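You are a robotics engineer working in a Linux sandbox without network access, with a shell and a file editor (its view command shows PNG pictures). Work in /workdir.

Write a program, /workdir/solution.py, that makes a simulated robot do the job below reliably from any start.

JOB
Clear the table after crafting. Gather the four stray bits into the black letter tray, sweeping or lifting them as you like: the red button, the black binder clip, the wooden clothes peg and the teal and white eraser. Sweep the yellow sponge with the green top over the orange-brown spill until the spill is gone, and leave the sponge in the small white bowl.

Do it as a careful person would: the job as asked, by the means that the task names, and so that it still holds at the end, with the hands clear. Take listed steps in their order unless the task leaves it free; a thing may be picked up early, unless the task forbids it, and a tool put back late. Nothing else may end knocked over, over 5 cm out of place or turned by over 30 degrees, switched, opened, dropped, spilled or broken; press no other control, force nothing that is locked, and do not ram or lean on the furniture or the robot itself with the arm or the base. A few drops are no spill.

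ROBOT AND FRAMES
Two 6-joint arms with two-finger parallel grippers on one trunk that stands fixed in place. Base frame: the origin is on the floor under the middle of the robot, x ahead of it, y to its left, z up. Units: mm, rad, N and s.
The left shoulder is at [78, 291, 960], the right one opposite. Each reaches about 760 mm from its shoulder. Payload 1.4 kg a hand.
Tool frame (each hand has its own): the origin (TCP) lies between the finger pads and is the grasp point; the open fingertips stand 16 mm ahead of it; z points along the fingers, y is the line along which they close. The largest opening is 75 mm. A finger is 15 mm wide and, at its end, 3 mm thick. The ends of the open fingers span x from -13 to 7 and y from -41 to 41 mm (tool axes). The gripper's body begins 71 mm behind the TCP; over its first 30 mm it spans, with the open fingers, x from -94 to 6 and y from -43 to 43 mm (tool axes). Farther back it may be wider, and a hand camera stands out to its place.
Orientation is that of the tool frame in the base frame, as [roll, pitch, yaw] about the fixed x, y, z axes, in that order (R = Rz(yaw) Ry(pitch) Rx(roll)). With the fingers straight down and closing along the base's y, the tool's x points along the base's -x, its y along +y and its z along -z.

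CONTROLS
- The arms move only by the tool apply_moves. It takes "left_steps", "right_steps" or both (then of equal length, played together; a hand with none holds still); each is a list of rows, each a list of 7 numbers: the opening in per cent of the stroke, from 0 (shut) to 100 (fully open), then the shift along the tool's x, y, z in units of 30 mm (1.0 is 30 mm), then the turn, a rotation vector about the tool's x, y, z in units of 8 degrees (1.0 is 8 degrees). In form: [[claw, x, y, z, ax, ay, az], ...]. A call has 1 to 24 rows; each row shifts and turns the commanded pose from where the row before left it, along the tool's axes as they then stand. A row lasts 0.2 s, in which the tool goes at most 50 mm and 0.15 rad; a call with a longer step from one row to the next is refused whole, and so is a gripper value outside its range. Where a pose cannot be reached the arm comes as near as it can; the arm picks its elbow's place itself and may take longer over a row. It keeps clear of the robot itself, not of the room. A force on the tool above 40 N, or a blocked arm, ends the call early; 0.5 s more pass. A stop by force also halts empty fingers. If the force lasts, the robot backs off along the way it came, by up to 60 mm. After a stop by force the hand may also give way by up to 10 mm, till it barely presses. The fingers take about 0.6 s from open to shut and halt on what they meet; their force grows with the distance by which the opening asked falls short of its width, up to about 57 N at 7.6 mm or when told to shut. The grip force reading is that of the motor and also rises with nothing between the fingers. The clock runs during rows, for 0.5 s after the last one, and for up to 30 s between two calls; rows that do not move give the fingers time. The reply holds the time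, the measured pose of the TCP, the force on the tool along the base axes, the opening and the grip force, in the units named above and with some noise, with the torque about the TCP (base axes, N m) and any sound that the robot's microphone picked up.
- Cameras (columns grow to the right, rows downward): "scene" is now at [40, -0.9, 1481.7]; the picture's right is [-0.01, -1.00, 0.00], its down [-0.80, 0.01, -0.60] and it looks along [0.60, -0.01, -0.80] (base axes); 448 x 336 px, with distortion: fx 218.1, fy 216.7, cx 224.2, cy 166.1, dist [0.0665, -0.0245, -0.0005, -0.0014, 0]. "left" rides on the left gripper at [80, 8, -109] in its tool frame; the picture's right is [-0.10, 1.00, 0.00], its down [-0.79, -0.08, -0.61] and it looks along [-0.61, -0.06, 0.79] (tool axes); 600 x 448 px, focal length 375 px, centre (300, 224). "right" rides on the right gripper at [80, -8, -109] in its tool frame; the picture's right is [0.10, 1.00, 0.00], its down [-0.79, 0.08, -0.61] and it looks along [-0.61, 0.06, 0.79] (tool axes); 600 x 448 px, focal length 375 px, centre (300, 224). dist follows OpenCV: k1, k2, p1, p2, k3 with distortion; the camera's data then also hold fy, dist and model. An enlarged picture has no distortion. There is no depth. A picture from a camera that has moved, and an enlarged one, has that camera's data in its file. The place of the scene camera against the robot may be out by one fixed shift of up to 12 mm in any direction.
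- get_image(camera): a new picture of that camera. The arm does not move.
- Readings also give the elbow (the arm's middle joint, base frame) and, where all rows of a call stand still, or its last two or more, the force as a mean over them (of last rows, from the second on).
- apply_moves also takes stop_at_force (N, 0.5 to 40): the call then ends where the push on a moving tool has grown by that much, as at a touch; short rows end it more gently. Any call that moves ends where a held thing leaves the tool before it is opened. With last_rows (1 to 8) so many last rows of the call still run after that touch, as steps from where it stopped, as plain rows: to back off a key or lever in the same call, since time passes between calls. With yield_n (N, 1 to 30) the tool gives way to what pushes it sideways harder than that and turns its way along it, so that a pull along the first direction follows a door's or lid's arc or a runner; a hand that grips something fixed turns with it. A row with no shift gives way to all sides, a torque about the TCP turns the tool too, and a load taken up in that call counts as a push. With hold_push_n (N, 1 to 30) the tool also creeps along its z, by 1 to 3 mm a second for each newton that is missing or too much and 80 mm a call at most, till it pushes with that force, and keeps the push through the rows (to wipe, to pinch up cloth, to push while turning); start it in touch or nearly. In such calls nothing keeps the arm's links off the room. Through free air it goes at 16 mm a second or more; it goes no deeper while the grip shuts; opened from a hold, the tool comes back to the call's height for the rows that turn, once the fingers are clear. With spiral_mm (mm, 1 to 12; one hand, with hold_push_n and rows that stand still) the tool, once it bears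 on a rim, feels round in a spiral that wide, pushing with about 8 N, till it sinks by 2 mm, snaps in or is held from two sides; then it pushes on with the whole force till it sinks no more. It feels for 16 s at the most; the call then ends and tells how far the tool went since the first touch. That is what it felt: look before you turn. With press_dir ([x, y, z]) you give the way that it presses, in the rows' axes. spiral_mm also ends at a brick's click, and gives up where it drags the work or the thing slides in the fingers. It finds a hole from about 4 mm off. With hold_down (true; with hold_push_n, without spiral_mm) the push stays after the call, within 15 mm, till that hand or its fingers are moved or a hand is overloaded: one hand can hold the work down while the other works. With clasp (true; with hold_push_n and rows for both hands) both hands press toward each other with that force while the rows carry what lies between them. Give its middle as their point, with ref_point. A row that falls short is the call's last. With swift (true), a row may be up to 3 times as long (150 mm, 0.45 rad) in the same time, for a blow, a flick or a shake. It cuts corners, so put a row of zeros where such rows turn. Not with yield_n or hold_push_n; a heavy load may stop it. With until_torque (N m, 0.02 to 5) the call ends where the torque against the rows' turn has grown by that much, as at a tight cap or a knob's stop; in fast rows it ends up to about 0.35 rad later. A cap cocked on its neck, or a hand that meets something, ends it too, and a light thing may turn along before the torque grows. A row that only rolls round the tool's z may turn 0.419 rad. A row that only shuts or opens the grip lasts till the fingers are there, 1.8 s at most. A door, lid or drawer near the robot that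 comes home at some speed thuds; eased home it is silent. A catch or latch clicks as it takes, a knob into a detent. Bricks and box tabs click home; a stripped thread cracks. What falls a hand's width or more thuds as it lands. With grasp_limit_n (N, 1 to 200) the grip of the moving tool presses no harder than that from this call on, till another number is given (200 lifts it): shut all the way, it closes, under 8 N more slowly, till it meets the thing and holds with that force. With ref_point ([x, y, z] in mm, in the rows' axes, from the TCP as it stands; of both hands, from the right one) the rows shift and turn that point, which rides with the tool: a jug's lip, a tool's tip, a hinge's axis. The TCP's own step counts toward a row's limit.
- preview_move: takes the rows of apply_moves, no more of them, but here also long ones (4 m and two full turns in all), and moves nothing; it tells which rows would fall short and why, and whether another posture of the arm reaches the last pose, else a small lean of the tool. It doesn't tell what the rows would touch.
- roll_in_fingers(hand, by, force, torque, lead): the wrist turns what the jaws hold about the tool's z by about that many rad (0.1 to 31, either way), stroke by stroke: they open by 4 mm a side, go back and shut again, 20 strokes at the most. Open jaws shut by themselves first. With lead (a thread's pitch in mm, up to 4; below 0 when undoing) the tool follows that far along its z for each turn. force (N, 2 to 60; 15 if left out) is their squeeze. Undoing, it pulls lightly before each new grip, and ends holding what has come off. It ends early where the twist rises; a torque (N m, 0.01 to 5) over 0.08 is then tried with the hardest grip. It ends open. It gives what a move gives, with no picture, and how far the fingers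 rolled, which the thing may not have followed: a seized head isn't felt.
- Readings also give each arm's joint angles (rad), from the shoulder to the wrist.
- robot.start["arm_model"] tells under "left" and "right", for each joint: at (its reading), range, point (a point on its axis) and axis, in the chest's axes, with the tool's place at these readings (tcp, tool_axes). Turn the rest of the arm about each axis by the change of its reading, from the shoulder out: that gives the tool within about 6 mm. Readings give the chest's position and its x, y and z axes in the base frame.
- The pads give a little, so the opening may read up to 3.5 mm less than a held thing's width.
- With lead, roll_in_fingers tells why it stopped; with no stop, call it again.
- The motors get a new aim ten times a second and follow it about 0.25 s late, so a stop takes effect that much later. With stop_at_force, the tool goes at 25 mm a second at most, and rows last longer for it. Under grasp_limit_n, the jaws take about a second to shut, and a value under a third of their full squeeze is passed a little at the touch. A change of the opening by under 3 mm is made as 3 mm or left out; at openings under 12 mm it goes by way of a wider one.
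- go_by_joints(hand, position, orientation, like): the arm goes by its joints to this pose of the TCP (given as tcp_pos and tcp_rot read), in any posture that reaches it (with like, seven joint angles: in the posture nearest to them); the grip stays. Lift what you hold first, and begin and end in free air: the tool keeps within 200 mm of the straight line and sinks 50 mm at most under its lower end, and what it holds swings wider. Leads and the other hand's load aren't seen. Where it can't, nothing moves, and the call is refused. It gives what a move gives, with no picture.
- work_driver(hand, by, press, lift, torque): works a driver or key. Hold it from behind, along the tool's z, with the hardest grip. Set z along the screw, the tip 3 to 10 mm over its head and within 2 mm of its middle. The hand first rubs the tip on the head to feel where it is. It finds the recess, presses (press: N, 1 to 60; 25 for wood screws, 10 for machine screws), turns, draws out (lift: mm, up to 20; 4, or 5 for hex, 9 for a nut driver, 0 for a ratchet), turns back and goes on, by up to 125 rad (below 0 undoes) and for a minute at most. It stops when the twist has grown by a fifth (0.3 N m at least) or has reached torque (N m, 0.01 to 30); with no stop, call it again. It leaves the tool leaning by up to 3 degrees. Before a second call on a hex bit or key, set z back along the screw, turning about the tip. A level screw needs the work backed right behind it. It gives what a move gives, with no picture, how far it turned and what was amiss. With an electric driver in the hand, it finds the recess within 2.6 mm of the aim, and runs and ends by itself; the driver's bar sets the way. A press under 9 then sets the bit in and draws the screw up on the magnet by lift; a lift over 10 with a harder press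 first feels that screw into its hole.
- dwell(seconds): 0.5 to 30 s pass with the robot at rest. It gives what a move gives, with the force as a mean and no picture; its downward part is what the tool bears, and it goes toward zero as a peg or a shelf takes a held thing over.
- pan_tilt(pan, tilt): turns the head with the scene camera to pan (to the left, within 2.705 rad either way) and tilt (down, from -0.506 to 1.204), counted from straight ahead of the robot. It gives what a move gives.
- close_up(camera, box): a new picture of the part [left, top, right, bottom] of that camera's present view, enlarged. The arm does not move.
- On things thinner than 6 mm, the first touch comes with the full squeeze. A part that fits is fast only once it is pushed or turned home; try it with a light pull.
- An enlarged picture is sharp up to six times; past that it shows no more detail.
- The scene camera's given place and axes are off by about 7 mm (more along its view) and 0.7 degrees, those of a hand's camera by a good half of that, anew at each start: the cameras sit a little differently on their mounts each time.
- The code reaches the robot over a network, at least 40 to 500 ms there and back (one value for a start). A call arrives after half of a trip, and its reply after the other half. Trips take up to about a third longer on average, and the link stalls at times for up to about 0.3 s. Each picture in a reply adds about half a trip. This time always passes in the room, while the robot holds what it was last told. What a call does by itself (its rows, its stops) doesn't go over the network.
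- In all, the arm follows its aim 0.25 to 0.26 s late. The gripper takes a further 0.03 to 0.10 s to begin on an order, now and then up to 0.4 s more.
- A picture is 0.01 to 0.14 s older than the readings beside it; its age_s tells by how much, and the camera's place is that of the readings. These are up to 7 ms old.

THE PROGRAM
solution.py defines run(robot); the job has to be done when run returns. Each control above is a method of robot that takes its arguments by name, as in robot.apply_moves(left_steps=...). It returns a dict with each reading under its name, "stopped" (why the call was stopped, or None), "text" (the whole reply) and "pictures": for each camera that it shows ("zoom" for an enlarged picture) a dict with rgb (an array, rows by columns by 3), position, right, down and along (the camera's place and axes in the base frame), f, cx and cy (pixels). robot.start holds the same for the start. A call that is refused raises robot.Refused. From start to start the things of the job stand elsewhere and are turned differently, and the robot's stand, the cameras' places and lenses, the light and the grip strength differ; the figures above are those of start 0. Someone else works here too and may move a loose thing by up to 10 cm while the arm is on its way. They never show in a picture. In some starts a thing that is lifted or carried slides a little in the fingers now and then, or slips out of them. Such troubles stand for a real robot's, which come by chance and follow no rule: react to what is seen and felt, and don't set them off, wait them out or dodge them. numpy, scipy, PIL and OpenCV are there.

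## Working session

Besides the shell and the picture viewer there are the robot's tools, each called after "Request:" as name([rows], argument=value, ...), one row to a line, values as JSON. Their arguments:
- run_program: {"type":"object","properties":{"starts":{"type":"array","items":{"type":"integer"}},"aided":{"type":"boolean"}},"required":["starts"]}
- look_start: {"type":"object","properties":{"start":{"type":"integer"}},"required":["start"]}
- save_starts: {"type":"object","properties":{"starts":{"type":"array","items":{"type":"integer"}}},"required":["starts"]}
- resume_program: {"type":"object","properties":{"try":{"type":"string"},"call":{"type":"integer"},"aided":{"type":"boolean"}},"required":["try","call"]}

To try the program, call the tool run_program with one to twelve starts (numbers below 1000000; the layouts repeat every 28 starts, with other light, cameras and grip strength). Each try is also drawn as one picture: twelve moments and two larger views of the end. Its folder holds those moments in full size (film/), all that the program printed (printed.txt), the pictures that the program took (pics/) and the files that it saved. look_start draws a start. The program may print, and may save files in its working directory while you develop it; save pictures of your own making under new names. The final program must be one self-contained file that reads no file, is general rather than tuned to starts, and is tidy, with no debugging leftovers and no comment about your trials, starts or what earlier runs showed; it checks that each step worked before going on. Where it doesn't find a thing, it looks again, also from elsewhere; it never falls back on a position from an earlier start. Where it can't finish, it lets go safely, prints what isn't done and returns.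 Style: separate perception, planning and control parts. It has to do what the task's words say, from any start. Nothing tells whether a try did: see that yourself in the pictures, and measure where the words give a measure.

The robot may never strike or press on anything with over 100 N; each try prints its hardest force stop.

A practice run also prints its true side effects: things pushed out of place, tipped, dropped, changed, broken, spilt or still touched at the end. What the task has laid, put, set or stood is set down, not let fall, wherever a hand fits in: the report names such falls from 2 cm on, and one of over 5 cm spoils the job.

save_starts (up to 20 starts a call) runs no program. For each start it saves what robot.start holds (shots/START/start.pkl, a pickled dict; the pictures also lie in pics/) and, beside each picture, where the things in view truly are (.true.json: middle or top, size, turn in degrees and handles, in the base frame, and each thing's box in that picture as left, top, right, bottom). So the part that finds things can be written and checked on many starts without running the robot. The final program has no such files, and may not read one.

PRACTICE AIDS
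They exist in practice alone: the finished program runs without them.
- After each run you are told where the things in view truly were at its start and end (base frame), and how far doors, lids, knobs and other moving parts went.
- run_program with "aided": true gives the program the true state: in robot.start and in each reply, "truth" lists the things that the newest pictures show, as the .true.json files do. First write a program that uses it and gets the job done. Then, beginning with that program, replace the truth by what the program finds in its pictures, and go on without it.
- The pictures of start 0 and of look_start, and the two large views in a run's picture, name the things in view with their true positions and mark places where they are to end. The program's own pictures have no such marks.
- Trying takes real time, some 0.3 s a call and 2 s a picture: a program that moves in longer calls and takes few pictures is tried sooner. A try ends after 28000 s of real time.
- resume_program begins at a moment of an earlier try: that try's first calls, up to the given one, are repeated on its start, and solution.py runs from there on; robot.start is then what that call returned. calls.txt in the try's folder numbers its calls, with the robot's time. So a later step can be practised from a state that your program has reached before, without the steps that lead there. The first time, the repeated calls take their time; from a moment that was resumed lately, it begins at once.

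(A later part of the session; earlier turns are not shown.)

View /workdir/dev/h_left.png

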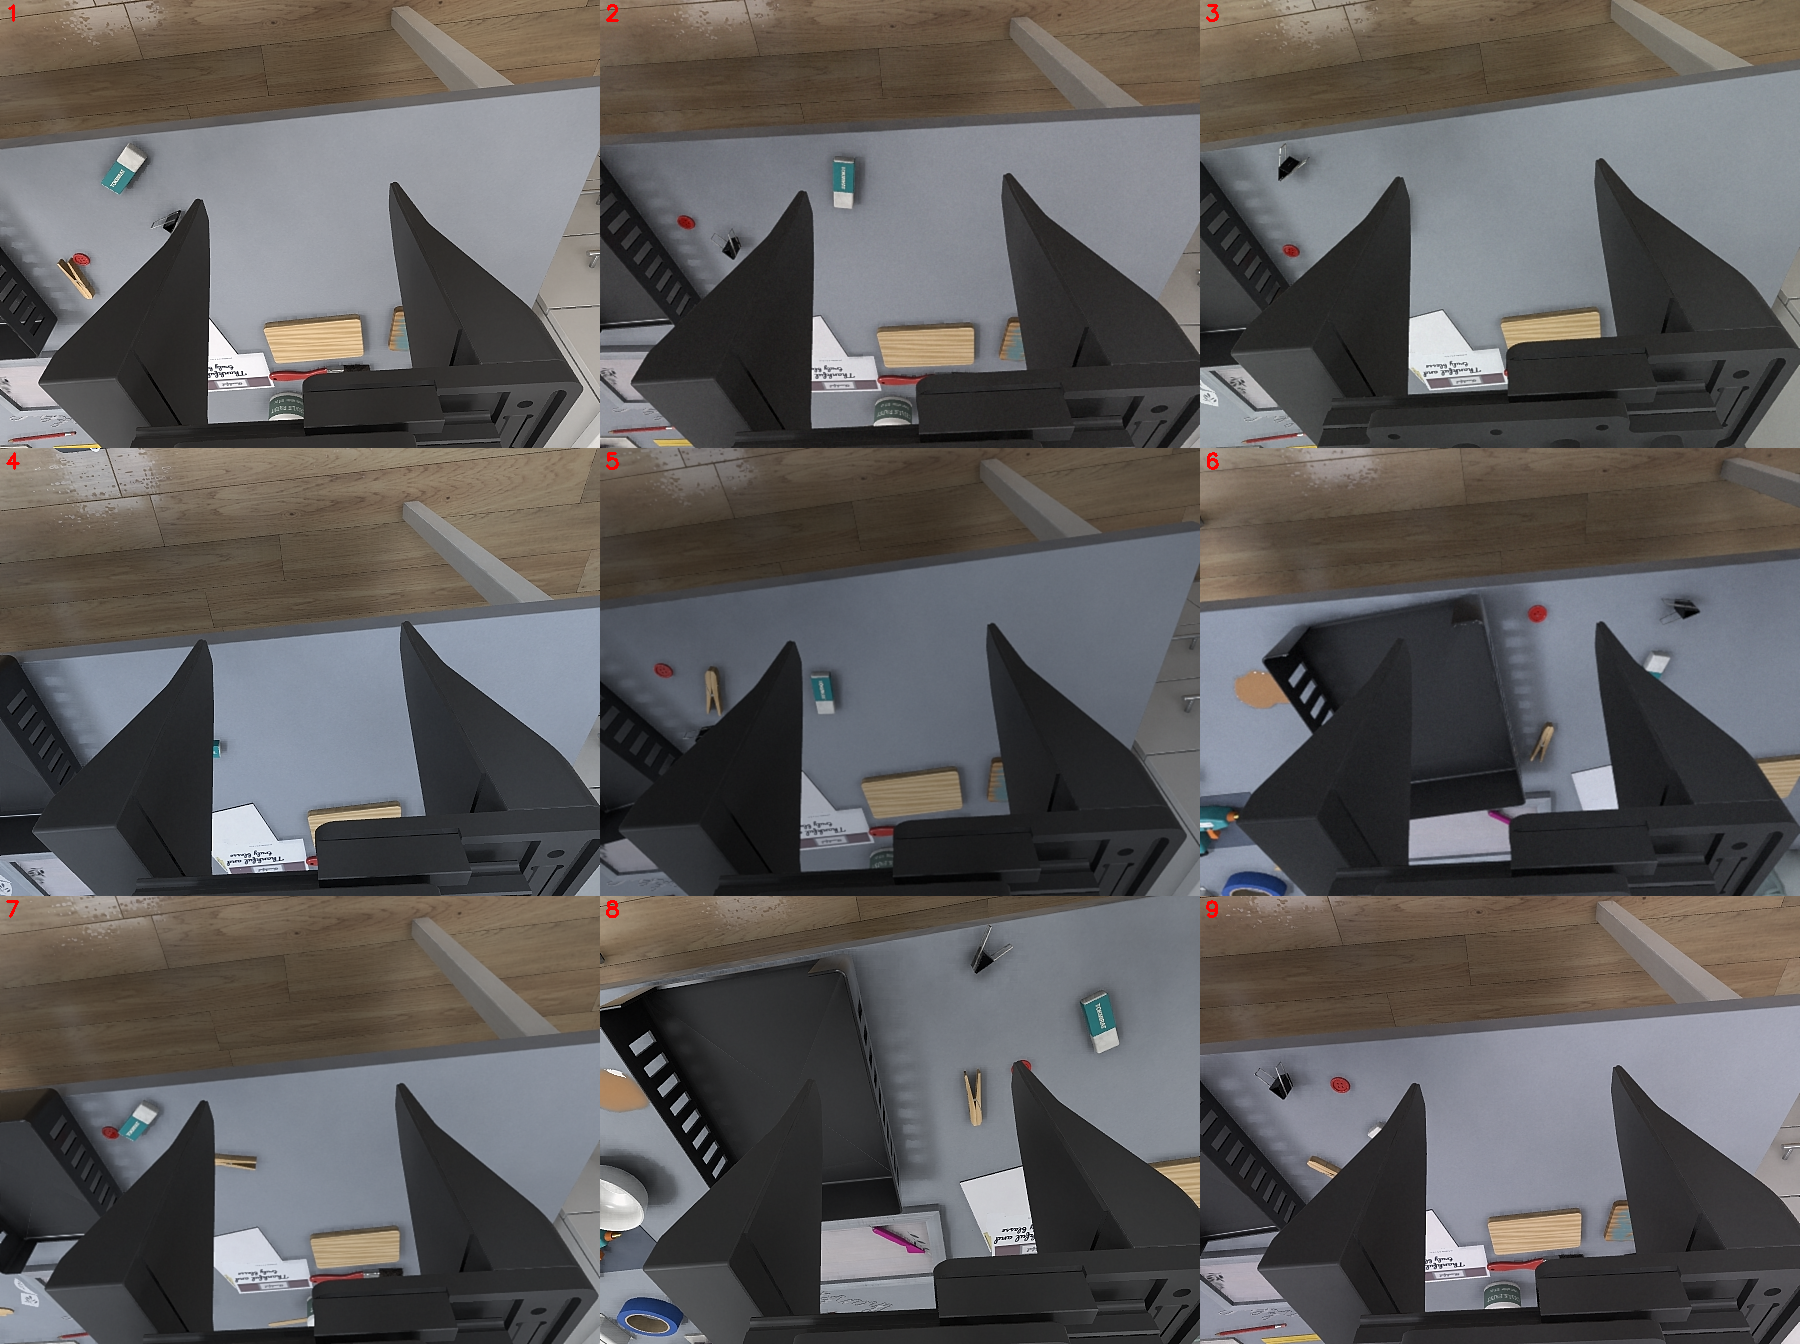

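View /workdir/dev/h_right.png

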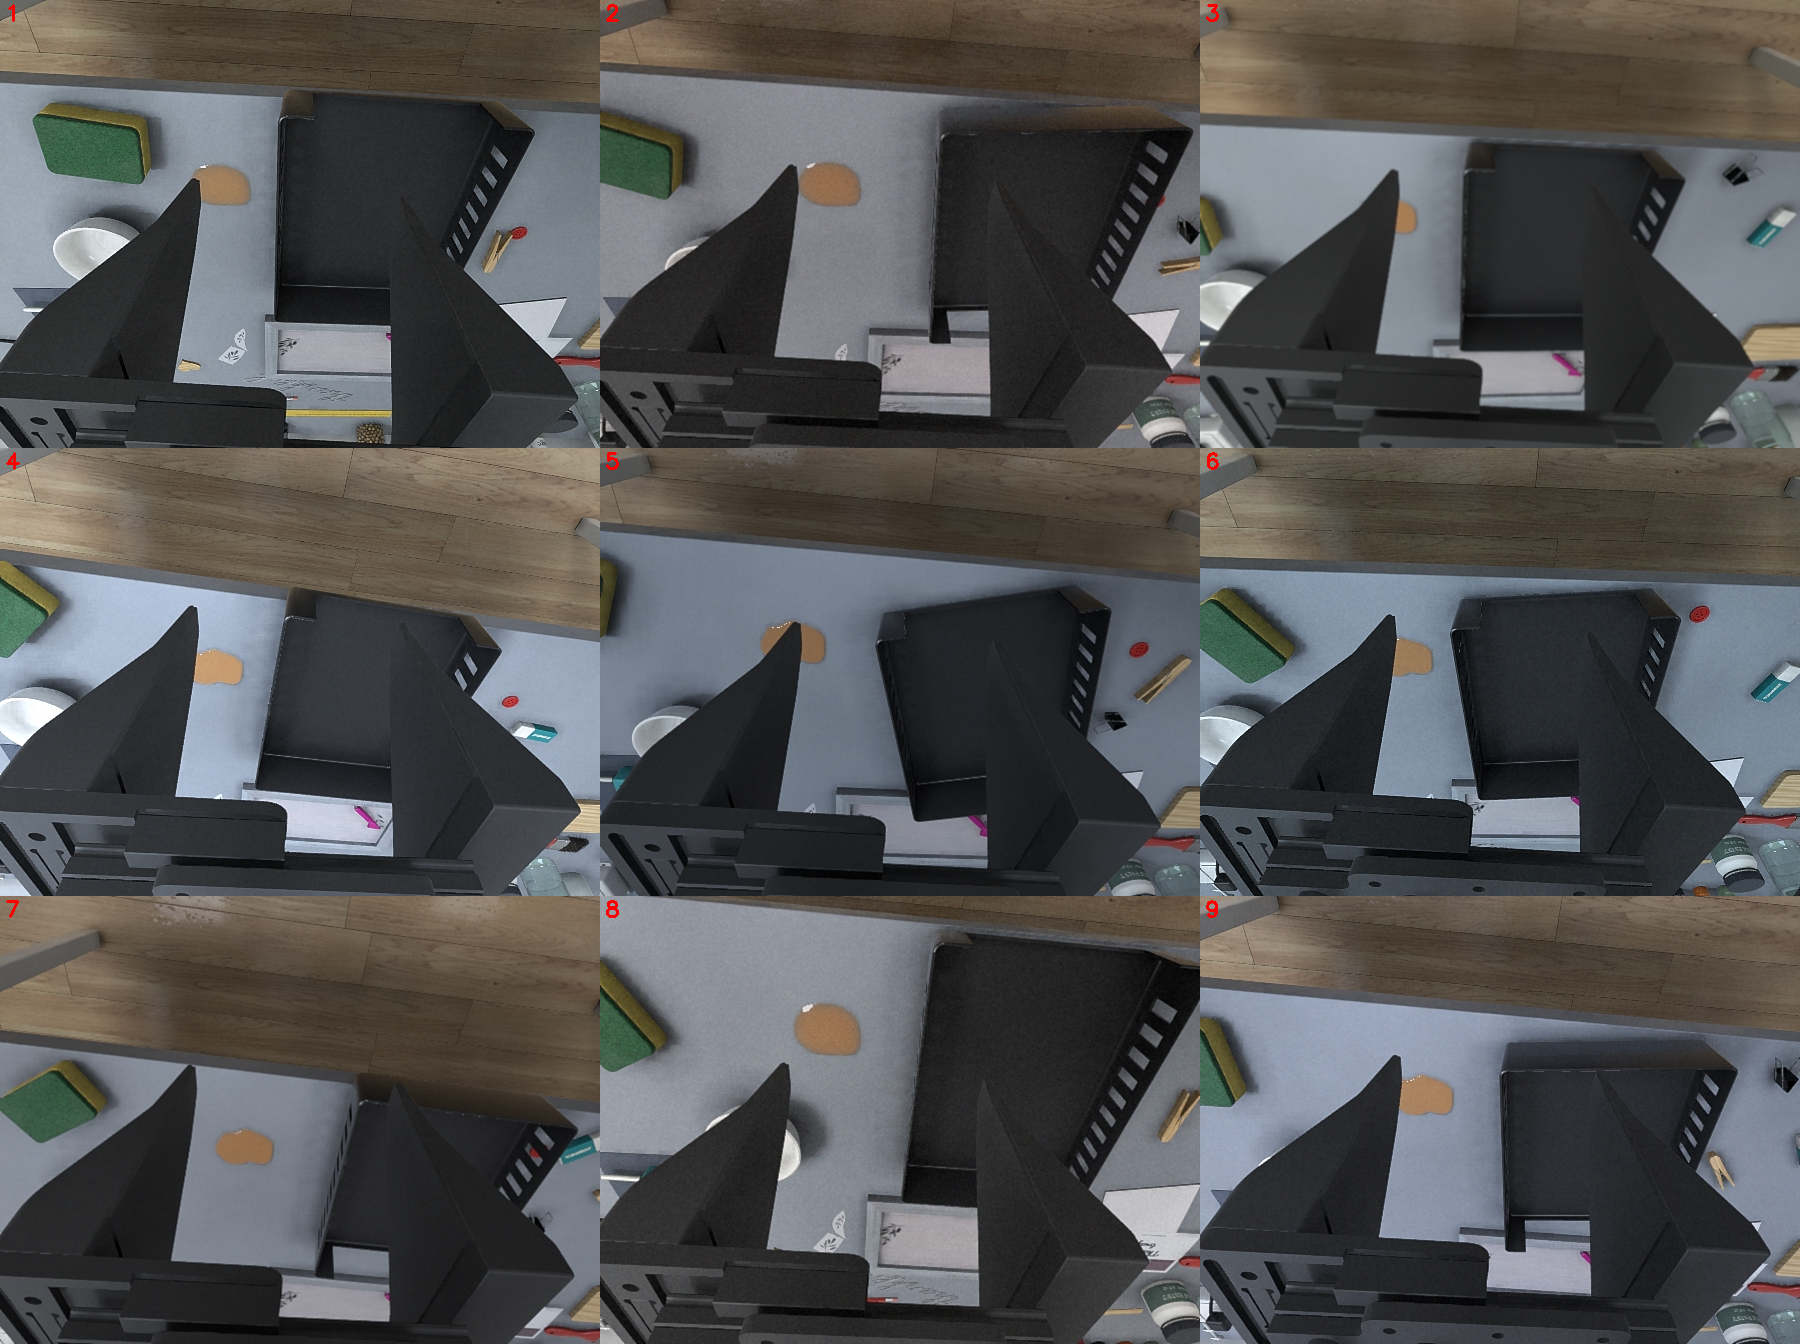

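```bash
cd /workdir; cat > dev/err.py <<'E'
import json,pickle,numpy as np,cv2
def proj(p,X):
    d=np.array(X)-p['position']; x=d@p['right']/(d@p['along']); y=d@p['down']/(d@p['along'])
    if 'dist' in p:
        k1,k2,p1,p2,k3=p['dist']; r=x*x+y*y; s=1+k1*r+k2*r*r
        x,y=x*s+2*p1*x*y+p2*(r+2*x*x), y*s+p1*(r+2*y*y)+2*p2*x*y
    return np.array([p['cx']+p['f']*x,p['cy']+p.get('fy',p['f'])*y])
for s in range(20):
    d=pickle.load(open(f'shots/{s}/start.pkl','rb'))
    out=f'{s:2d} '
    for c in ['scene','left','right']:
        out+=' | '+c
        for t in json.load(open(f'shots/{s}/pics/000_{c}.true.json'))['things']:
            if 'box' in t and t['name'] in('button','eraser'):
                b=t['box']; u=np.array([b[0]+b[2],b[1]+b[3]])/2
                out+=f" {t['name'][:3]} {np.round(u-proj(d['pictures'][c],t['centre']),0)}"
    print(out)
E
python3 dev/err.py
```

```text
 0  | scene but [-2. -1.] era [-2. -1.] | left but [-12.  15.] era [-11.  14.] | right but [-14.  14.] era [-13.  11.]
 1  | scene but [-1. -3.] era [-1. -2.] | left but [11. -0.] era [9. 2.] | right but [  7. -25.]
 2  | scene but [ 3. -4.] era [ 4. -5.] | left but [ 6. -9.] era [ 9. -4.] | right but [ 2. -5.]
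 3  | scene era [-1.  2.] | left but [20. -2.] | right era [-27. -21.]
 4  | scene era [4. 0.] | left era [16. 14.] | right but [-19.  -9.] era [-21.  -9.]
 5  | scene but [2. 0.] era [2. 1.] | left but [ 5. 12.] era [3. 6.] | right but [-8.  9.]
 6  | scene | left but [-15.   2.] era [-11.  -8.] | right but [ -4. -21.] era [  1. -25.]
 7  | scene era [-4.  1.] | left but [ 4. -5.] era [ 2. -5.] | right but [12. 18.] era [ 8. 21.]
 8  | scene but [-0.  4.] era [0. 4.] | left but [11. -6.] era [11. -9.] | right
 9  | scene but [ 0. -1.] era [-0. -1.] | left but [-13.  -8.] era [-27. -20.] | right era [ 7. -4.]
10  | scene but [-0.  2.] | left but [-3.  3.] era [-4.  8.] | right but [7. 6.]
11  | scene but [ 2. -2.] era [ 4. -2.] | left but [-6.  8.] era [-5.  2.] | right era [-16.  -1.]
12  | scene | left but [-8.  2.] era [4. 4.] | right but [-14.   1.] era [-22.   0.]
13  | scene era [ 1. -1.] | left era [-22.   2.] | right era [-6. 19.]
14  | scene era [-2. -3.] | left but [27.  9.] era [25. 10.] | right but [-3. 11.]
15  | scene era [2. 0.] | left but [ -9. -15.] era [-16. -18.] | right but [-11.  26.] era [-30.  25.]
16  | scene but [-0.  0.] era [-1.  1.] | left but [ -1. -12.] era [ -6. -11.] | right
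17  | scene but [ 2. -4.] era [ 2. -6.] | left but [  1. -29.] era [  7. -20.] | right era [-30. -12.]
18  | scene but [ 3. -0.] era [3. 1.] | left but [-21.   4.] era [-17.   0.] | right era [-30.  24.]
19  | scene era [ 3. -1.] | left but [  6. -11.] era [  9. -13.] | right
```

```bash
cd /workdir; cat > solution.py <<'E'
import numpy as np, pickle, os, time
from scipy.spatial.transform import Rotation as Rot

def pose(r,h): return np.array(r[h+'_tcp_pos']), Rot.from_euler('xyz',r[h+'_tcp_rot']).as_matrix()
def rows_to(p0,R0,p1,R1,claw,step=40,turn=0.12):
    rv=Rot.from_matrix(R0.T@R1).as_rotvec()
    n=int(max(1,np.ceil(np.linalg.norm(p1-p0)/step),np.ceil(np.linalg.norm(rv)/turn)))
    rows=[];R=R0
    for i in range(n):
        d=R.T@((p1-p0)/n)
        rows.append([claw,*(d/30),*(rv/n/np.radians(8))]); R=R@Rot.from_rotvec(rv/n).as_matrix()
    return rows
DOWN=np.diag([-1.,1,-1])
def run(robot):
    print(os.getcwd(), [a for a in dir(robot) if not a.startswith('_')])
    log=[]
    r=robot.start
    def show(r,h,tag):
        print(tag,r['clock'],r[h+'_tcp_pos'],r[h+'_tcp_rot'],r[h+'_contact_force'],r[h+'_finger_gap'],r[h+'_joint angles'],r['stopped'],list(r['pictures']))
    pl,Rl=pose(r,'left'); pr,Rr=pose(r,'right')
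    a=rows_to(pl,Rl,np.array([200,520,1017.]),DOWN,100); b=rows_to(pr,Rr,np.array([200,-560,1017.]),DOWN,100)
    n=max(len(a),len(b)); a+=[[100,0,0,0,0,0,0]]*(n-len(a)); b+=[[100,0,0,0,0,0,0]]*(n-len(b))
    print(robot.preview_move(left_steps=a,right_steps=b))
    r=robot.apply_moves(left_steps=a,right_steps=b); print(r['text']); print({k:type(v) for k,v in r.items()}); log.append(r)
    r=robot.pan_tilt(pan=0,tilt=1.0); print(r['text'],list(r['pictures'])); log.append(r)
    r=robot.get_image(camera='scene'); print(r['text'],list(r['pictures'])); log.append(r)
    for box in ([100,110,220,210],[180,110,300,210],[250,110,370,210],[120,140,180,185]):
        r=robot.close_up(camera='scene',box=box); print(r['text'],{k:(v if k!='rgb' else v.shape) for k,v in r['pictures']['zoom'].items()}); log.append(r)
    h='left'
    for k in range(3):
        r=robot.apply_moves(left_steps=[[100,0,0,0,0,0,0]]); show(r,h,'still')
    p,R=pose(r,h)
    r=robot.apply_moves(left_steps=rows_to(p,R,np.array([430,260,900.]),DOWN,100)); show(r,h,'to 430 260 900'); log.append(r)
    for k in range(2):
        r=robot.apply_moves(left_steps=[[100,0,0,0,0,0,0]]); show(r,h,'still')
    for ax in range(3):
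        for sg in (1,-1):
            for k in range(4):
                row=[100,0,0,0,0,0,0]; row[1+ax]=sg*0.1
                r=robot.apply_moves(left_steps=[row]); show(r,h,f'step {ax} {sg}'); log.append(r)
    r=robot.close_up(camera='left',box=[150,50,450,274]); log.append(r); print({k:(v if k!='rgb' else v.shape) for k,v in r['pictures']['zoom'].items()})
    for c in (50,20,0):
        r=robot.apply_moves(left_steps=[[c,0,0,0,0,0,0]]); show(r,h,f'claw {c}'); log.append(r)
    pickle.dump(log,open('log.pkl','wb'))
E
```

```text
(no output)
```

Request:
run_program(starts=[0], aided=true)

```text
start 0: the program ran to its end; ended at 39 s after 42 calls; force stops 0; side effects: none; picture: runs/004_start0/film.png
truly, at the start (base frame, mm): button middle [384.0, 273.0, 762.0], turned -130.0 degrees; letter tray middle [490.0, 0.0, 792.0], turned -90.0 degrees; binder clip middle [481.0, 316.0, 772.0], turned -79.0 degrees; clothes peg middle [576.0, 182.0, 765.0], turned 148.0 degrees; eraser middle [448.0, 246.0, 766.0], turned 110.0 degrees; sponge middle [433.0, -357.0, 776.0]; small bowl middle [569.0, -405.0, 783.0], turned 102.0 degrees; binder clip jaw middle [493.0, 312.0, 772.0], turned to -0.0 degrees (shut 0.0, open 40.0); clothes peg jaw middle [568.0, 177.0, 765.0], turned to -0.0 degrees (shut 0.0, open 22.0)
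truly, at the end (base frame, mm): button middle [384.0, 273.0, 762.0], turned -130.0 degrees; letter tray middle [490.0, 0.0, 792.0], turned -90.0 degrees; binder clip middle [481.0, 316.0, 772.0], turned -79.0 degrees; clothes peg middle [576.0, 182.0, 765.0], turned 148.0 degrees; eraser middle [448.0, 246.0, 766.0], turned 110.0 degrees; sponge middle [433.0, -357.0, 776.0]; small bowl middle [569.0, -405.0, 783.0], turned 102.0 degrees; binder clip jaw middle [493.0, 312.0, 772.0], turned to -0.0 degrees (shut 0.0, open 40.0); clothes peg jaw middle [568.0, 177.0, 765.0], turned to -0.0 degrees (shut 0.0, open 22.0); white backing board middle [733.0, 268.0, 761.0], turned -77.0 degrees; spent backing paper middle [762.0, 234.0, 763.0], its own corners [[734.0, 248.0, 763.0], [732.0, 222.0, 763.0], [790.0, 224.0, 763.0], [792.0, 240.0, 763.0]], 100% lying open; bare wood plaque middle [710.0, 470.0, 766.0], turned -87.0 degrees; printout middle [801.0, 304.0, 763.0], its own corners [[741.0, 379.0, 763.0], [744.0, 227.0, 763.0], [860.0, 229.0, 763.0], [857.0, 381.0, 761.0]], 100% lying open; burnisher middle [769.0, 78.0, 772.0], turned -140.0 degrees; olive sprig transfer middle [790.0, 113.0, 767.0], its own corners [[790.0, 126.0, 767.0], [754.0, 97.0, 767.0], [823.0, 111.0, 767.0], [828.0, 130.0, 767.0]], 100% lying open
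truly, parts that move: binder clip jaw turns from 0 (shut) to 40 (open) degrees: -0 at the start, -0 to -0 on the way, -0 at the end; clothes peg jaw turns from 0 (shut) to 22 (open) degrees: -0 at the start, -0 to -0 on the way, -0 at the end
 -1.4] 74.9 [0.084, 0.595, 0.0, 1.356, 1.182, 1.56, 0.084] None []
step 1 1 24.3 [434.9, 265.8, 903.2] [-3.131, 0.01, 3.141] [0.4, -1.0, 1.1] 74.9 [0.079, 0.593, 0.0, 1.356, 1.182, 1.56, 0.077] None []
step 1 -1 25.2 [434.7, 265.0, 903.1] [-3.131, 0.01, 3.14] [1.7, 0.1, 1.6] 74.9 [0.08, 0.593, 0.0, 1.356, 1.182, 1.56, 0.077] None []
step 1 -1 26.1 [434.3, 263.4, 903.1] [-3.131, 0.009, 3.136] [-1.5, -0.4, 0.1] 74.9 [0.084, 0.595, 0.0, 1.356, 1.182, 1.56, 0.079] None []
step 1 -1 27.0 [434.2, 261.7, 903.1] [-3.131, 0.009, 3.138] [-1.6, 0.9, -0.5] 74.9 [0.087, 0.595, 0.0, 1.356, 1.182, 1.56, 0.084] None []
step 1 -1 27.9 [434.0, 258.3, 903.1] [-3.131, 0.009, 3.138] [-0.5, 0.8, 0.4] 74.9 [0.096, 0.593, 0.0, 1.356, 1.182, 1.56, 0.093] None []
step 2 1 28.8 [434.4, 257.4, 902.6] [-3.13, 0.01, 3.138] [0.6, 1.2, 1.8] 74.9 [0.098, 0.595, 0.0, 1.356, 1.178, 1.56, 0.094] None []
step 2 1 29.7 [433.0, 257.8, 899.0] [-3.131, 0.007, 3.138] [1.9, 0.4, 1.7] 74.9 [0.098, 0.595, 0.0, 1.37, 1.168, 1.56, 0.094] None []
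step 2 1 30.6 [433.4, 257.6, 896.9] [-3.131, 0.009, 3.14] [-4.3, 0.4, 0.8] 74.9 [0.098, 0.595, 0.0, 1.379, 1.157, 1.56, 0.094] None []
step 2 1 31.6 [433.3, 257.2, 894.4] [-3.129, 0.012, 3.138] [0.2, 0.8, 0.4] 74.9 [0.099, 0.595, 0.0, 1.388, 1.145, 1.56, 0.096] None []
step 2 -1 32.5 [432.9, 257.2, 894.6] [-3.131, 0.011, 3.138] [-2.3, 0.7, -0.2] 74.9 [0.099, 0.595, 0.0, 1.388, 1.147, 1.56, 0.096] None []
step 2 -1 33.5 [431.3, 257.3, 895.8] [-3.131, 0.002, 3.138] [-4.8, 1.9, -0.9] 74.9 [0.099, 0.595, 0.0, 1.384, 1.157, 1.56, 0.096] None []
step 2 -1 34.4 [431.8, 257.5, 897.3] [-3.131, 0.002, 3.138] [-3.2, 0.6, -1.6] 74.9 [0.098, 0.595, 0.0, 1.379, 1.164, 1.56, 0.096] None []
step 2 -1 35.3 [433.3, 257.1, 901.3] [-3.131, 0.007, 3.138] [-4.8, 0.6, -1.7] 74.9 [0.099, 0.595, 0.0, 1.361, 1.176, 1.56, 0.096] None []
{'position': array([ 352.7,  266.6, 1010.5]), 'right': array([ 0.0999,  0.9949, -0.0105]), 'down': array([ 0.7818, -0.072 ,  0.6194]), 'along': array([ 0.6155, -0.0701, -0.785 ]), 'f': 749.3, 'cx': 300.0, 'cy': 348.0, 'age_s': 0.111, 'rgb': (448, 600, 3)}
claw 50 36.7 [433.6, 257.4, 901.4] [-3.133, 0.009, 3.138] [-1.6, 1.2, -0.7] 37.8 [0.099, 0.595, 0.0, 1.361, 1.176, 1.564, 0.096] None []
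claw 20 37.8 [433.5, 257.8, 901.3] [-3.136, 0.009, 3.139] [-0.4, 0.9, -0.1] 14.8 [0.099, 0.595, 0.0, 1.361, 1.176, 1.566, 0.096] None []
claw 0 38.9 [434.0, 257.7, 902.2] [-3.138, 0.007, 3.139] [-0.6, 0.5, 0.1] 0.0 [0.099, 0.597, 0.0, 1.356, 1.18, 1.569, 0.096] None []
```

```bash
cd /workdir; ls runs/004_start0 runs/004_start0/pics; cut -c1-700 runs/004_start0/printed.txt | head -110 | grep -v "^chest\|elbow\|torque\|grip_force"; head -20 runs/004_start0/calls.txt | cut -c1-200
```

```text
runs/004_start0:
calls.txt
film
film.png
log.pkl
pics
printed.txt
solution.py

runs/004_start0/pics:
000_left.json
000_left.png
000_right.json
000_right.png
000_scene.json
000_scene.png
004_scene.json
004_scene.png
005_zoom.json
005_zoom.png
006_zoom.json
006_zoom.png
007_zoom.json
007_zoom.png
008_zoom.json
008_zoom.png
044_zoom.json
044_zoom.png
/workdir/runs/004_start0 ['Refused', 'start']
{'stopped': None, 'text': 'every row is in reach', 'every row is in reach': '', 'truth': [{'name': 'button', 'centre': [384.0, 273.0, 762.0], 'size': [22.0, 21.0, 4.0], 'yaw': -130.0, 'tilt': 0, 'foot_top_z': [760.0, 764.0]}, {'name': 'letter tray', 'centre': [490.0, 0.0, 792.0], 'size': [220.0, 300.0, 65.0], 'yaw': -90.0, 'tilt': 0, 'foot_top_z': [760.0, 825.0]}, {'name': 'binder clip', 'centre': [481.0, 316.0, 772.0], 'size': [35.0, 13.0, 25.0], 'yaw': -79.0, 'tilt': 0, 'foot_top_z': [760.0, 785.0]}, {'name': 'clothes peg', 'centre': [576.0, 182.0, 765.0], 'size': [72.0, 8.0, 10.0], 'yaw': 148.0, 'tilt': 0, 'foot_top_z': [760.0, 770.0]}, {'name': 'eraser', 'centre': [448.0, 246.0, 766.0], 
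clock: 3.2
left_tcp_pos: [197.2, 522.2, 1016.8]
left_tcp_rot: [3.14, -0.004, 3.14]
left_contact_force: [-2.4, -1.6, -2.2]
left_finger_gap: 74.9
left_joint angles: [-0.885, 0.065, 0.0, 1.614, 1.466, 1.574, -0.885]
right_tcp_pos: [199.7, -557.2, 1017.6]
right_tcp_rot: [-3.133, -0.004, 3.138]
right_contact_force: [-2.7, 4.2, -4.0]
right_finger_gap: 74.9
right_joint angles: [-0.946, 0.173, 0.0, 1.487, 1.475, 1.578, -0.944]
left joints allow a turn about the tool's z of: [1.047, -3.142]
right joints allow a turn about the tool's z of: [3.142, -1.047]
head pan, tilt: [-0.01, 0.93]
clock: 4.5
left_tcp_pos: [197.1, 522.3, 1016.9]
left_tcp_rot: [3.14, -0.004, -3.141]
left_contact_force: [-1.5, -2.1, -1.8]
left_finger_gap: 74.9
left_joint angles: [-0.885, 0.065, 0.0, 1.613, 1.466, 1.574, -0.885]
right_tcp_pos: [199.6, -557.7, 1017.7]
right_tcp_rot: [-3.131, -0.002, 3.138]
right_contact_force: [-1.9, 4.2, -2.3]
right_finger_gap: 74.9
right_joint angles: [-0.948, 0.173, 0.0, 1.487, 1.475, 1.58, -0.944]
head pan, tilt: [0.0, 1.0] []
taken ['scene']
3.32 times; it has an f, cx and cy of its own {'position': array([3.4600e+01, 1.0000e-01, 1.4758e+03]), 'right': array([ 8.e-04, -1.e+00,  0.e+00]), 'down': array([-8.416e-01, -6.000e-04, -5.401e-01]), 'along': array([ 5.401e-01,  4.000e-04, -8.416e-01]), 'f': 724.2, 'cx': 432.9, 'cy': 186.4, 'age_s': 0.112, 'rgb': (333, 448, 3)}
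3.32 times; it has an f, cx and cy of its own {'position': array([3.4600e+01, 1.0000e-01, 1.4758e+03]), 'right': array([ 8.e-04, -1.e+00,  0.e+00]), 'down': array([-8.416e-01, -6.000e-04, -5.401e-01]), 'along': array([ 5.401e-01,  4.000e-04, -8.416e-01]), 'f': 724.2, 'cx': 172.1, 'cy': 186.4, 'age_s': 0.114, 'rgb': (333, 448, 3)}
3.32 times; it has an f, cx and cy of its own {'position': array([3.4600e+01, 1.0000e-01, 1.4758e+03]), 'right': array([ 8.e-04, -1.e+00,  0.e+00]), 'down': array([-8.416e-01, -6.000e-04, -5.401e-01]), 'along': array([ 5.401e-01,  4.000e-04, -8.416e-01]), 'f': 724.2, 'cx': -55.9, 'cy': 186.4, 'age_s': 0.115, 'rgb': (333, 448, 3)}
7.38 times; it has an f, cx and cy of its own {'position': array([3.4600e+01, 1.0000e-01, 1.4758e+03]), 'right': array([ 8.e-04, -1.e+00,  0.e+00]), 'down': array([-8.416e-01, -6.000e-04, -5.401e-01]), 'along': array([ 5.401e-01,  4.000e-04, -8.416e-01]), 'f': 1609.3, 'cx': 764.8, 'cy': 192.6, 'age_s': 0.126, 'rgb': (333, 448, 3)}
still 6.9 [197.2, 522.4, 1016.9] [3.14, -0.004, -3.141] [-1.1, -1.8, -1.5] 74.9 [-0.885, 0.065, 0.0, 1.613, 1.466, 1.574, -0.885] None []
still 7.8 [197.2, 522.4, 1016.9] [3.14, -0.004, -3.141] [-0.8, -1.9, -2.9] 74.9 [-0.885, 0.065, 0.0, 1.613, 1.466, 1.574, -0.885] None []
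still 8.8 [197.2, 522.4, 1017.0] [3.14, -0.004, -3.141] [-1.0, -2.2, -1.0] 74.9 [-0.885, 0.065, 0.0, 1.613, 1.466, 1.574, -0.885] None []
to 430 260 900 11.5 [433.8, 257.3, 901.8] [-3.129, 0.012, 3.138] [-7.2, 1.2, -0.3] 74.9 [0.098, 0.592, 0.0, 1.365, 1.171, 1.56, 0.094] None []
still 12.4 [434.0, 257.1, 901.8] [-3.129, 0.012, 3.137] [-5.4, 0.5, -1.5] 74.9 [0.098, 0.592, 0.0, 1.365, 1.171, 1.56, 0.094] None []
still 13.3 [434.1, 257.1, 901.8] [-3.129, 0.012, 3.137] [-4.1, 0.3, -1.4] 74.9 [0.098, 0.592, 0.0, 1.365, 1.171, 1.56, 0.094] None []
step 0 1 14.2 [434.2, 256.8, 902.0] [-3.13, 0.014, 3.139] [2.2, 0.4, 0.7] 74.9 [0.099, 0.592, 0.0, 1.365, 1.171, 1.56, 0.094] None []
step 0 1 15.1 [427.3, 257.7, 896.4] [-3.131, -0.009, 3.138] [10.0, 0.0, 0.4] 74.9 [0.099, 0.59, 0.0, 1.393, 1.168, 1.56, 0.096] None []
step 0 1 16.1 [424.4, 257.7, 897.0] [-3.131, -0.011, 3.138] [7.2, -0.5, 0.5] 74.9 [0.099, 0.581, 0.0, 1.405, 1.166, 1.56, 0.096] None []
step 0 1 17.0 [421.2, 257.0, 898.2] [-3.131, -0.011, 3.138] [7.3, 0.4, 0.5] 74.9 [0.101, 0.567, 0.0, 1.424, 1.161, 1.56, 0.098] None []
step 0 -1 17.9 [420.9, 257.0, 897.9] [-3.131, -0.012, 3.138] [-1.7, 0.7, -1.3] 74.9 [0.101, 0.567, 0.0, 1.424, 1.162, 1.56, 0.098] None []
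step 0 -1 18.8 [426.7, 256.6, 902.0] [-3.129, 0.007, 3.138] [-3.3, 0.6, -0.3] 74.9 [0.101, 0.567, 0.0, 1.401, 1.164, 1.56, 0.098] None []
step 0 -1 19.7 [430.9, 256.4, 902.7] [-3.129, 0.01, 3.138] [-7.0, 1.5, 0.2] 74.9 [0.101, 0.581, 0.0, 1.379, 1.171, 1.56, 0.098] None []
step 0 -1 20.6 [433.9, 255.7, 902.5] [-3.129, 0.01, 3.138] [-5.3, 1.1, -1.0] 74.9 [0.101, 0.595, 0.0, 1.356, 1.178, 1.56, 0.098] None []
step 1 1 21.5 [433.8, 257.5, 903.1] [-3.131, 0.009, 3.141] [-2.5, 0.0, -0.3] 74.9 [0.098, 0.593, 0.0, 1.356, 1.182, 1.56, 0.096] None []
step 1 1 22.4 [434.0, 259.9, 903.0] [-3.131, 0.009, 3.14] [-3.5, -0.7, -0.9] 74.9 [0.093, 0.595, 0.0, 1.356, 1.182, 1.56, 0.091] None []
step 1 1 23.4 [434.1, 263.0, 903.0] [-3.131, 0.009, 3.141] [-4.9, -0.7, -1.4] 74.9 [0.084, 0.595, 0.0, 1.356, 1.182, 1.56, 0.084] None []
step 1 1 24.3 [434.9, 265.8, 903.2] [-3.131, 0.01, 3.141] [0.4, -1.0, 1.1] 74.9 [0.079, 0.593, 0.0, 1.356, 1.182, 1.56, 0.077] None []
step 1 -1 25.2 [434.7, 265.0, 903.1] [-3.131, 0.01, 3.14] [1.7, 0.1, 1.6] 74.9 [0.08, 0.593, 0.0, 1.356, 1.182, 1.56, 0.077] None []
step 1 -1 26.1 [434.3, 263.4, 903.1] [-3.131, 0.009, 3.136] [-1.5, -0.4, 0.1] 74.9 [0.084, 0.595, 0.0, 1.356, 1.182, 1.56, 0.079] None []
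step 1 -1 27.0 [434.2, 261.7, 903.1] [-3.131, 0.009, 3.138] [-1.6, 0.9, -0.5] 74.9 [0.087, 0.595, 0.0, 1.356, 1.182, 1.56, 0.084] None []
step 1 -1 27.9 [434.0, 258.3, 903.1] [-3.131, 0.009, 3.138] [-0.5, 0.8, 0.4] 74.9 [0.096, 0.593, 0.0, 1.356, 1.182, 1.56, 0.093] None []
step 2 1 28.8 [434.4, 257.4, 902.6] [-3.13, 0.01, 3.138] [0.6, 1.2, 1.8] 74.9 [0.098, 0.595, 0.0, 1.356, 1.178, 1.56, 0.094] None []
step 2 1 29.7 [433.0, 257.8, 899.0] [-3.131, 0.007, 3.138] [1.9, 0.4, 1.7] 74.9 [0.098, 0.595, 0.0, 1.37, 1.168, 1.56, 0.094] None []
step 2 1 30.6 [433.4, 257.6, 896.9] [-3.131, 0.009, 3.14] [-4.3, 0.4, 0.8] 74.9 [0.098, 0.595, 0.0, 1.379, 1.157, 1.56, 0.094] None []
step 2 1 31.6 [433.3, 257.2, 894.4] [-3.129, 0.012, 3.138] [0.2, 0.8, 0.4] 74.9 [0.099, 0.595, 0.0, 1.388, 1.145, 1.56, 0.096] None []
step 2 -1 32.5 [432.9, 257.2, 894.6] [-3.131, 0.011, 3.138] [-2.3, 0.7, -0.2] 74.9 [0.099, 0.595, 0.0, 1.388, 1.147, 1.56, 0.096] None []
step 2 -1 33.5 [431.3, 257.3, 895.8] [-3.131, 0.002, 3.138] [-4.8, 1.9, -0.9] 74.9 [0.099, 0.595, 0.0, 1.384, 1.157, 1.56, 0.096] None []
step 2 -1 34.4 [431.8, 257.5, 897.3] [-3.131, 0.002, 3.138] [-3.2, 0.6, -1.6] 74.9 [0.098, 0.595, 0.0, 1.379, 1.164, 1.56, 0.096] None []
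step 2 -1 35.3 [433.3, 257.1, 901.3] [-3.131, 0.007, 3.138] [-4.8, 0.6, -1.7] 74.9 [0.099, 0.595, 0.0, 1.361, 1.176, 1.56, 0.096] None []
{'position': array([ 352.7,  266.6, 1010.5]), 'right': array([ 0.0999,  0.9949, -0.0105]), 'down': array([ 0.7818, -0.072 ,  0.6194]), 'along': array([ 0.6155, -0.0701, -0.785 ]), 'f': 749.3, 'cx': 300.0, 'cy': 348.0, 'age_s': 0.111, 'rgb': (448, 600, 3)}
claw 50 36.7 [433.6, 257.4, 901.4] [-3.133, 0.009, 3.138] [-1.6, 1.2, -0.7] 37.8 [0.099, 0.595, 0.0, 1.361, 1.176, 1.564, 0.096] None []
claw 20 37.8 [433.5, 257.8, 901.3] [-3.136, 0.009, 3.139] [-0.4, 0.9, -0.1] 14.8 [0.099, 0.595, 0.0, 1.361, 1.176, 1.566, 0.096] None []
claw 0 38.9 [434.0, 257.7, 902.2] [-3.138, 0.007, 3.139] [-0.6, 0.5, 0.1] 0.0 [0.099, 0.597, 0.0, 1.356, 1.18, 1.569, 0.096] None []
1 0.1 s preview_move
2 3.2 s apply_moves
3 4.5 s pan_tilt
4 4.7 s get_image
5 5.0 s close_up
6 5.3 s close_up
7 5.6 s close_up
8 5.9 s close_up
9 6.9 s apply_moves
10 7.8 s apply_moves
11 8.8 s apply_moves
12 11.5 s apply_moves
13 12.4 s apply_moves
14 13.3 s apply_moves
15 14.2 s apply_moves
16 15.1 s apply_moves
17 16.1 s apply_moves
18 17.0 s apply_moves
19 17.9 s apply_moves
20 18.8 s apply_moves
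```

```bash
cd /workdir; python3 -c "
import cv2,numpy as np
P='runs/004_start0/pics/'
ims=[cv2.imread(P+f) for f in ['004_scene.png','005_zoom.png','006_zoom.png','007_zoom.png','008_zoom.png','044_zoom.png']]
ims=[cv2.resize(i,(600,448)) for i in ims]
cv2.imwrite('dev/v.png',np.vstack([np.hstack(ims[:3]),np.hstack(ims[3:])]))
"; python3 -c "
import pickle
L=pickle.load(open('runs/004_start0/log.pkl','rb'))
print(L[0]['text']); print(L[-1]['truth']); print(L[2]['truth'])
" | cut -c1-3000
```

```text
clock: 3.2
left_tcp_pos: [197.2, 522.2, 1016.8]
left_tcp_rot: [3.14, -0.004, 3.14]
left_contact_force: [-2.4, -1.6, -2.2]
left_torque: [0.06, 0.05, 0.06]
left_finger_gap: 74.9
left_grip_force: 0.0
left_joint angles: [-0.885, 0.065, 0.0, 1.614, 1.466, 1.574, -0.885]
left_elbow: [82.9, 328.9, 1223.1]
right_tcp_pos: [199.7, -557.2, 1017.6]
right_tcp_rot: [-3.133, -0.004, 3.138]
right_contact_force: [-2.7, 4.2, -4.0]
right_torque: [-0.09, 0.0, -0.05]
right_finger_gap: 74.9
right_grip_force: 0.0
right_joint angles: [-0.946, 0.173, 0.0, 1.487, 1.475, 1.578, -0.944]
right_elbow: [98.2, -353.0, 1220.1]
left joints allow a turn about the tool's z of: [1.047, -3.142]
right joints allow a turn about the tool's z of: [3.142, -1.047]
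chest position: [0.2, 0.0, 960.1]
chest axes: [[1.0, 0.0, 0.0], [0.0, 1.0, 0.0], [0.0, 0.0, 1.0]]
head pan, tilt: [-0.01, 0.93]
[{'name': 'button', 'centre': [384.0, 273.0, 762.0], 'size': [22.0, 21.0, 4.0], 'yaw': -130.0, 'tilt': 0, 'foot_top_z': [760.0, 764.0]}, {'name': 'letter tray', 'centre': [490.0, 0.0, 792.0], 'size': [220.0, 300.0, 65.0], 'yaw': -90.0, 'tilt': 0, 'foot_top_z': [760.0, 825.0]}, {'name': 'binder clip', 'centre': [481.0, 316.0, 772.0], 'size': [35.0, 13.0, 25.0], 'yaw': -79.0, 'tilt': 0, 'foot_top_z': [760.0, 785.0]}, {'name': 'clothes peg', 'centre': [576.0, 182.0, 765.0], 'size': [72.0, 8.0, 10.0], 'yaw': 148.0, 'tilt': 0, 'foot_top_z': [760.0, 770.0]}, {'name': 'eraser', 'centre': [448.0, 246.0, 766.0], 'size': [62.0, 22.0, 12.0], 'yaw': 110.0, 'tilt': 0, 'foot_top_z': [760.0, 772.0]}, {'name': 'sponge', 'centre': [433.0, -357.0, 776.0], 'corners': [[483.0, -378.0, 763.0], [433.0, -303.0, 763.0], [383.0, -337.0, 763.0], [433.0, -411.0, 777.0]], 'top_z': 792.0}, {'name': 'small bowl', 'centre': [569.0, -405.0, 783.0], 'size': [110.0, 107.0, 46.0], 'yaw': 102.0, 'tilt': 0, 'foot_top_z': [760.0, 806.0]}, {'name': 'binder clip jaw', 'centre': [493.0, 312.0, 772.0], 'moves': 'turns', 'axis': [0.0, 0.0, 1.0], 'pivot': [488.0, 316.0, 772.0], 'now': -0.0, 'shut_open': [0.0, 40.0]}, {'name': 'clothes peg jaw', 'centre': [568.0, 177.0, 765.0], 'moves': 'turns', 'axis': [0.0, 0.0, 1.0], 'pivot': [576.0, 177.0, 765.0], 'now': -0.0, 'shut_open': [0.0, 22.0]}, {'name': 'white backing board', 'centre': [733.0, 268.0, 761.0], 'size': [127.0, 178.0, 3.0], 'yaw': -77.0, 'tilt': 0, 'foot_top_z': [760.0, 763.0]}, {'name': 'spent backing paper', 'centre': [762.0, 234.0, 763.0], 'corners': [[792.0, 240.0, 763.0], [734.0, 248.0, 763.0], [732.0, 222.0, 763.0], [790.0,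 224.0, 763.0]], 'top_z': 763.0, 'own_corners': [[734.0, 248.0, 763.0], [732.0, 222.0, 763.0], [790.0, 224.0, 763.0], [792.0, 240.0, 763.0]], 'lies_open': 1.0}, {'name': 'bare wood plaque', 'centre': [710.0, 470.0, 766.0], 'size': [150.0, 100.0, 12.0], 'yaw': -87.0, 'tilt': 0, 'foot_top_z': [760.0, 772.0]}, {'name': 'printout', 'centre': [801.0, 304.0, 763.0], 'corners': [[860.0, 229.0, 763.0], [857.0, 381.0, 761.0], [741.0, 379.0, 763.0], [744.0, 227.0, 763.0]], 'top_z': 763.0, 'own_corners': [[741.0, 379.0, 763.0], [744.0, 227.0, 763.0], [860.0, 229.0, 763.0], [857.0, 381.0, 761.0]], 'lies_open': 1.0}, {'name': 'burnisher', 'centre': [769.0, 78.0, 772.0], 'size': [120.0, 21.0, 10.0], 'yaw': -140.0, 'tilt': 3, 'foot_top_z': [764.0, 780.0]}, {'name': 'olive sprig transfer', 'centre': [790.0, 113.0, 767.0], 'corners': [[827.0, 114.0, 767.0], [828.0, 130.0, 767.0], [753.0, 102.0, 767.0], [754.0, 97.0, 767.0]], 'top_z': 767.0, 'own_corners': [[790.0, 126.0, 767.0], [754.0, 97.0, 767.0], [823.0, 111.0, 767.0], [828.0, 130.0, 767.0]], 'lies_open': 1.0}]
[{'name': 'button', 'centre': [384.0, 273.0, 762.0], 'size': [22.0, 21.0, 4.0], 'yaw': -130.0, 'tilt': 0, 'foot_top_z': [760.0, 764.0]}, {'name': 'letter tray', 'centre': [490.0, 0.0, 792.0], 'size': [220.0, 300.0, 65.0], 'yaw': -90.0, 'tilt': 0, 'foot_top_z': [760.0, 825.0]}, {'name': 'binder clip', 'centre': [481.0, 316.0, 772.0], 'size': [35.0, 13.0, 25.0], 'yaw': -79.0, 'tilt': 0, 'foot_top_z': [760.0, 785.0]}, {'name': 'clothes peg', 'centre': [576.0, 182.0, 765.0], 'size': [72.0, 8.0, 10.0], 'yaw': 148.0, 'tilt': 0, 'foot_top_z': [760.0, 770.0]}, {'name': 'eraser', 'centre': [448.0, 246.0, 766.0], 'size': [62.0, 22.0, 12.0], 'yaw': 110.0, 'tilt': 0, 'foot_top_z': [760.0, 772.0]}, {'name': 'sponge', 'centre': [433.0, -357.0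, 776.0], 'corners': [[483.0, -378.0, 763.0], [433.0, -303.0, 763.0], [383.0, -337.0, 763.0], [433.0, -411.0, 777.0]], 'top_z': 792.0}, {'name': 'small bowl', 'centre': [569.0, -405.0, 783.0], 'size': [110.0, 107.0, 46.0], 'yaw': 102.0, 'tilt': 0, 'foot_top_z': [760.0, 806.0]}, {'name': 'binder clip jaw', 'centre': [493.0, 312.0, 772.0], 'moves': 'turns', 'axis': [0.0, 0.0, 1.0], 'pivot': [488.0, 316.0, 772.0], 'now': -0.0, 'shut_open': [0.0, 40.0]}]
```

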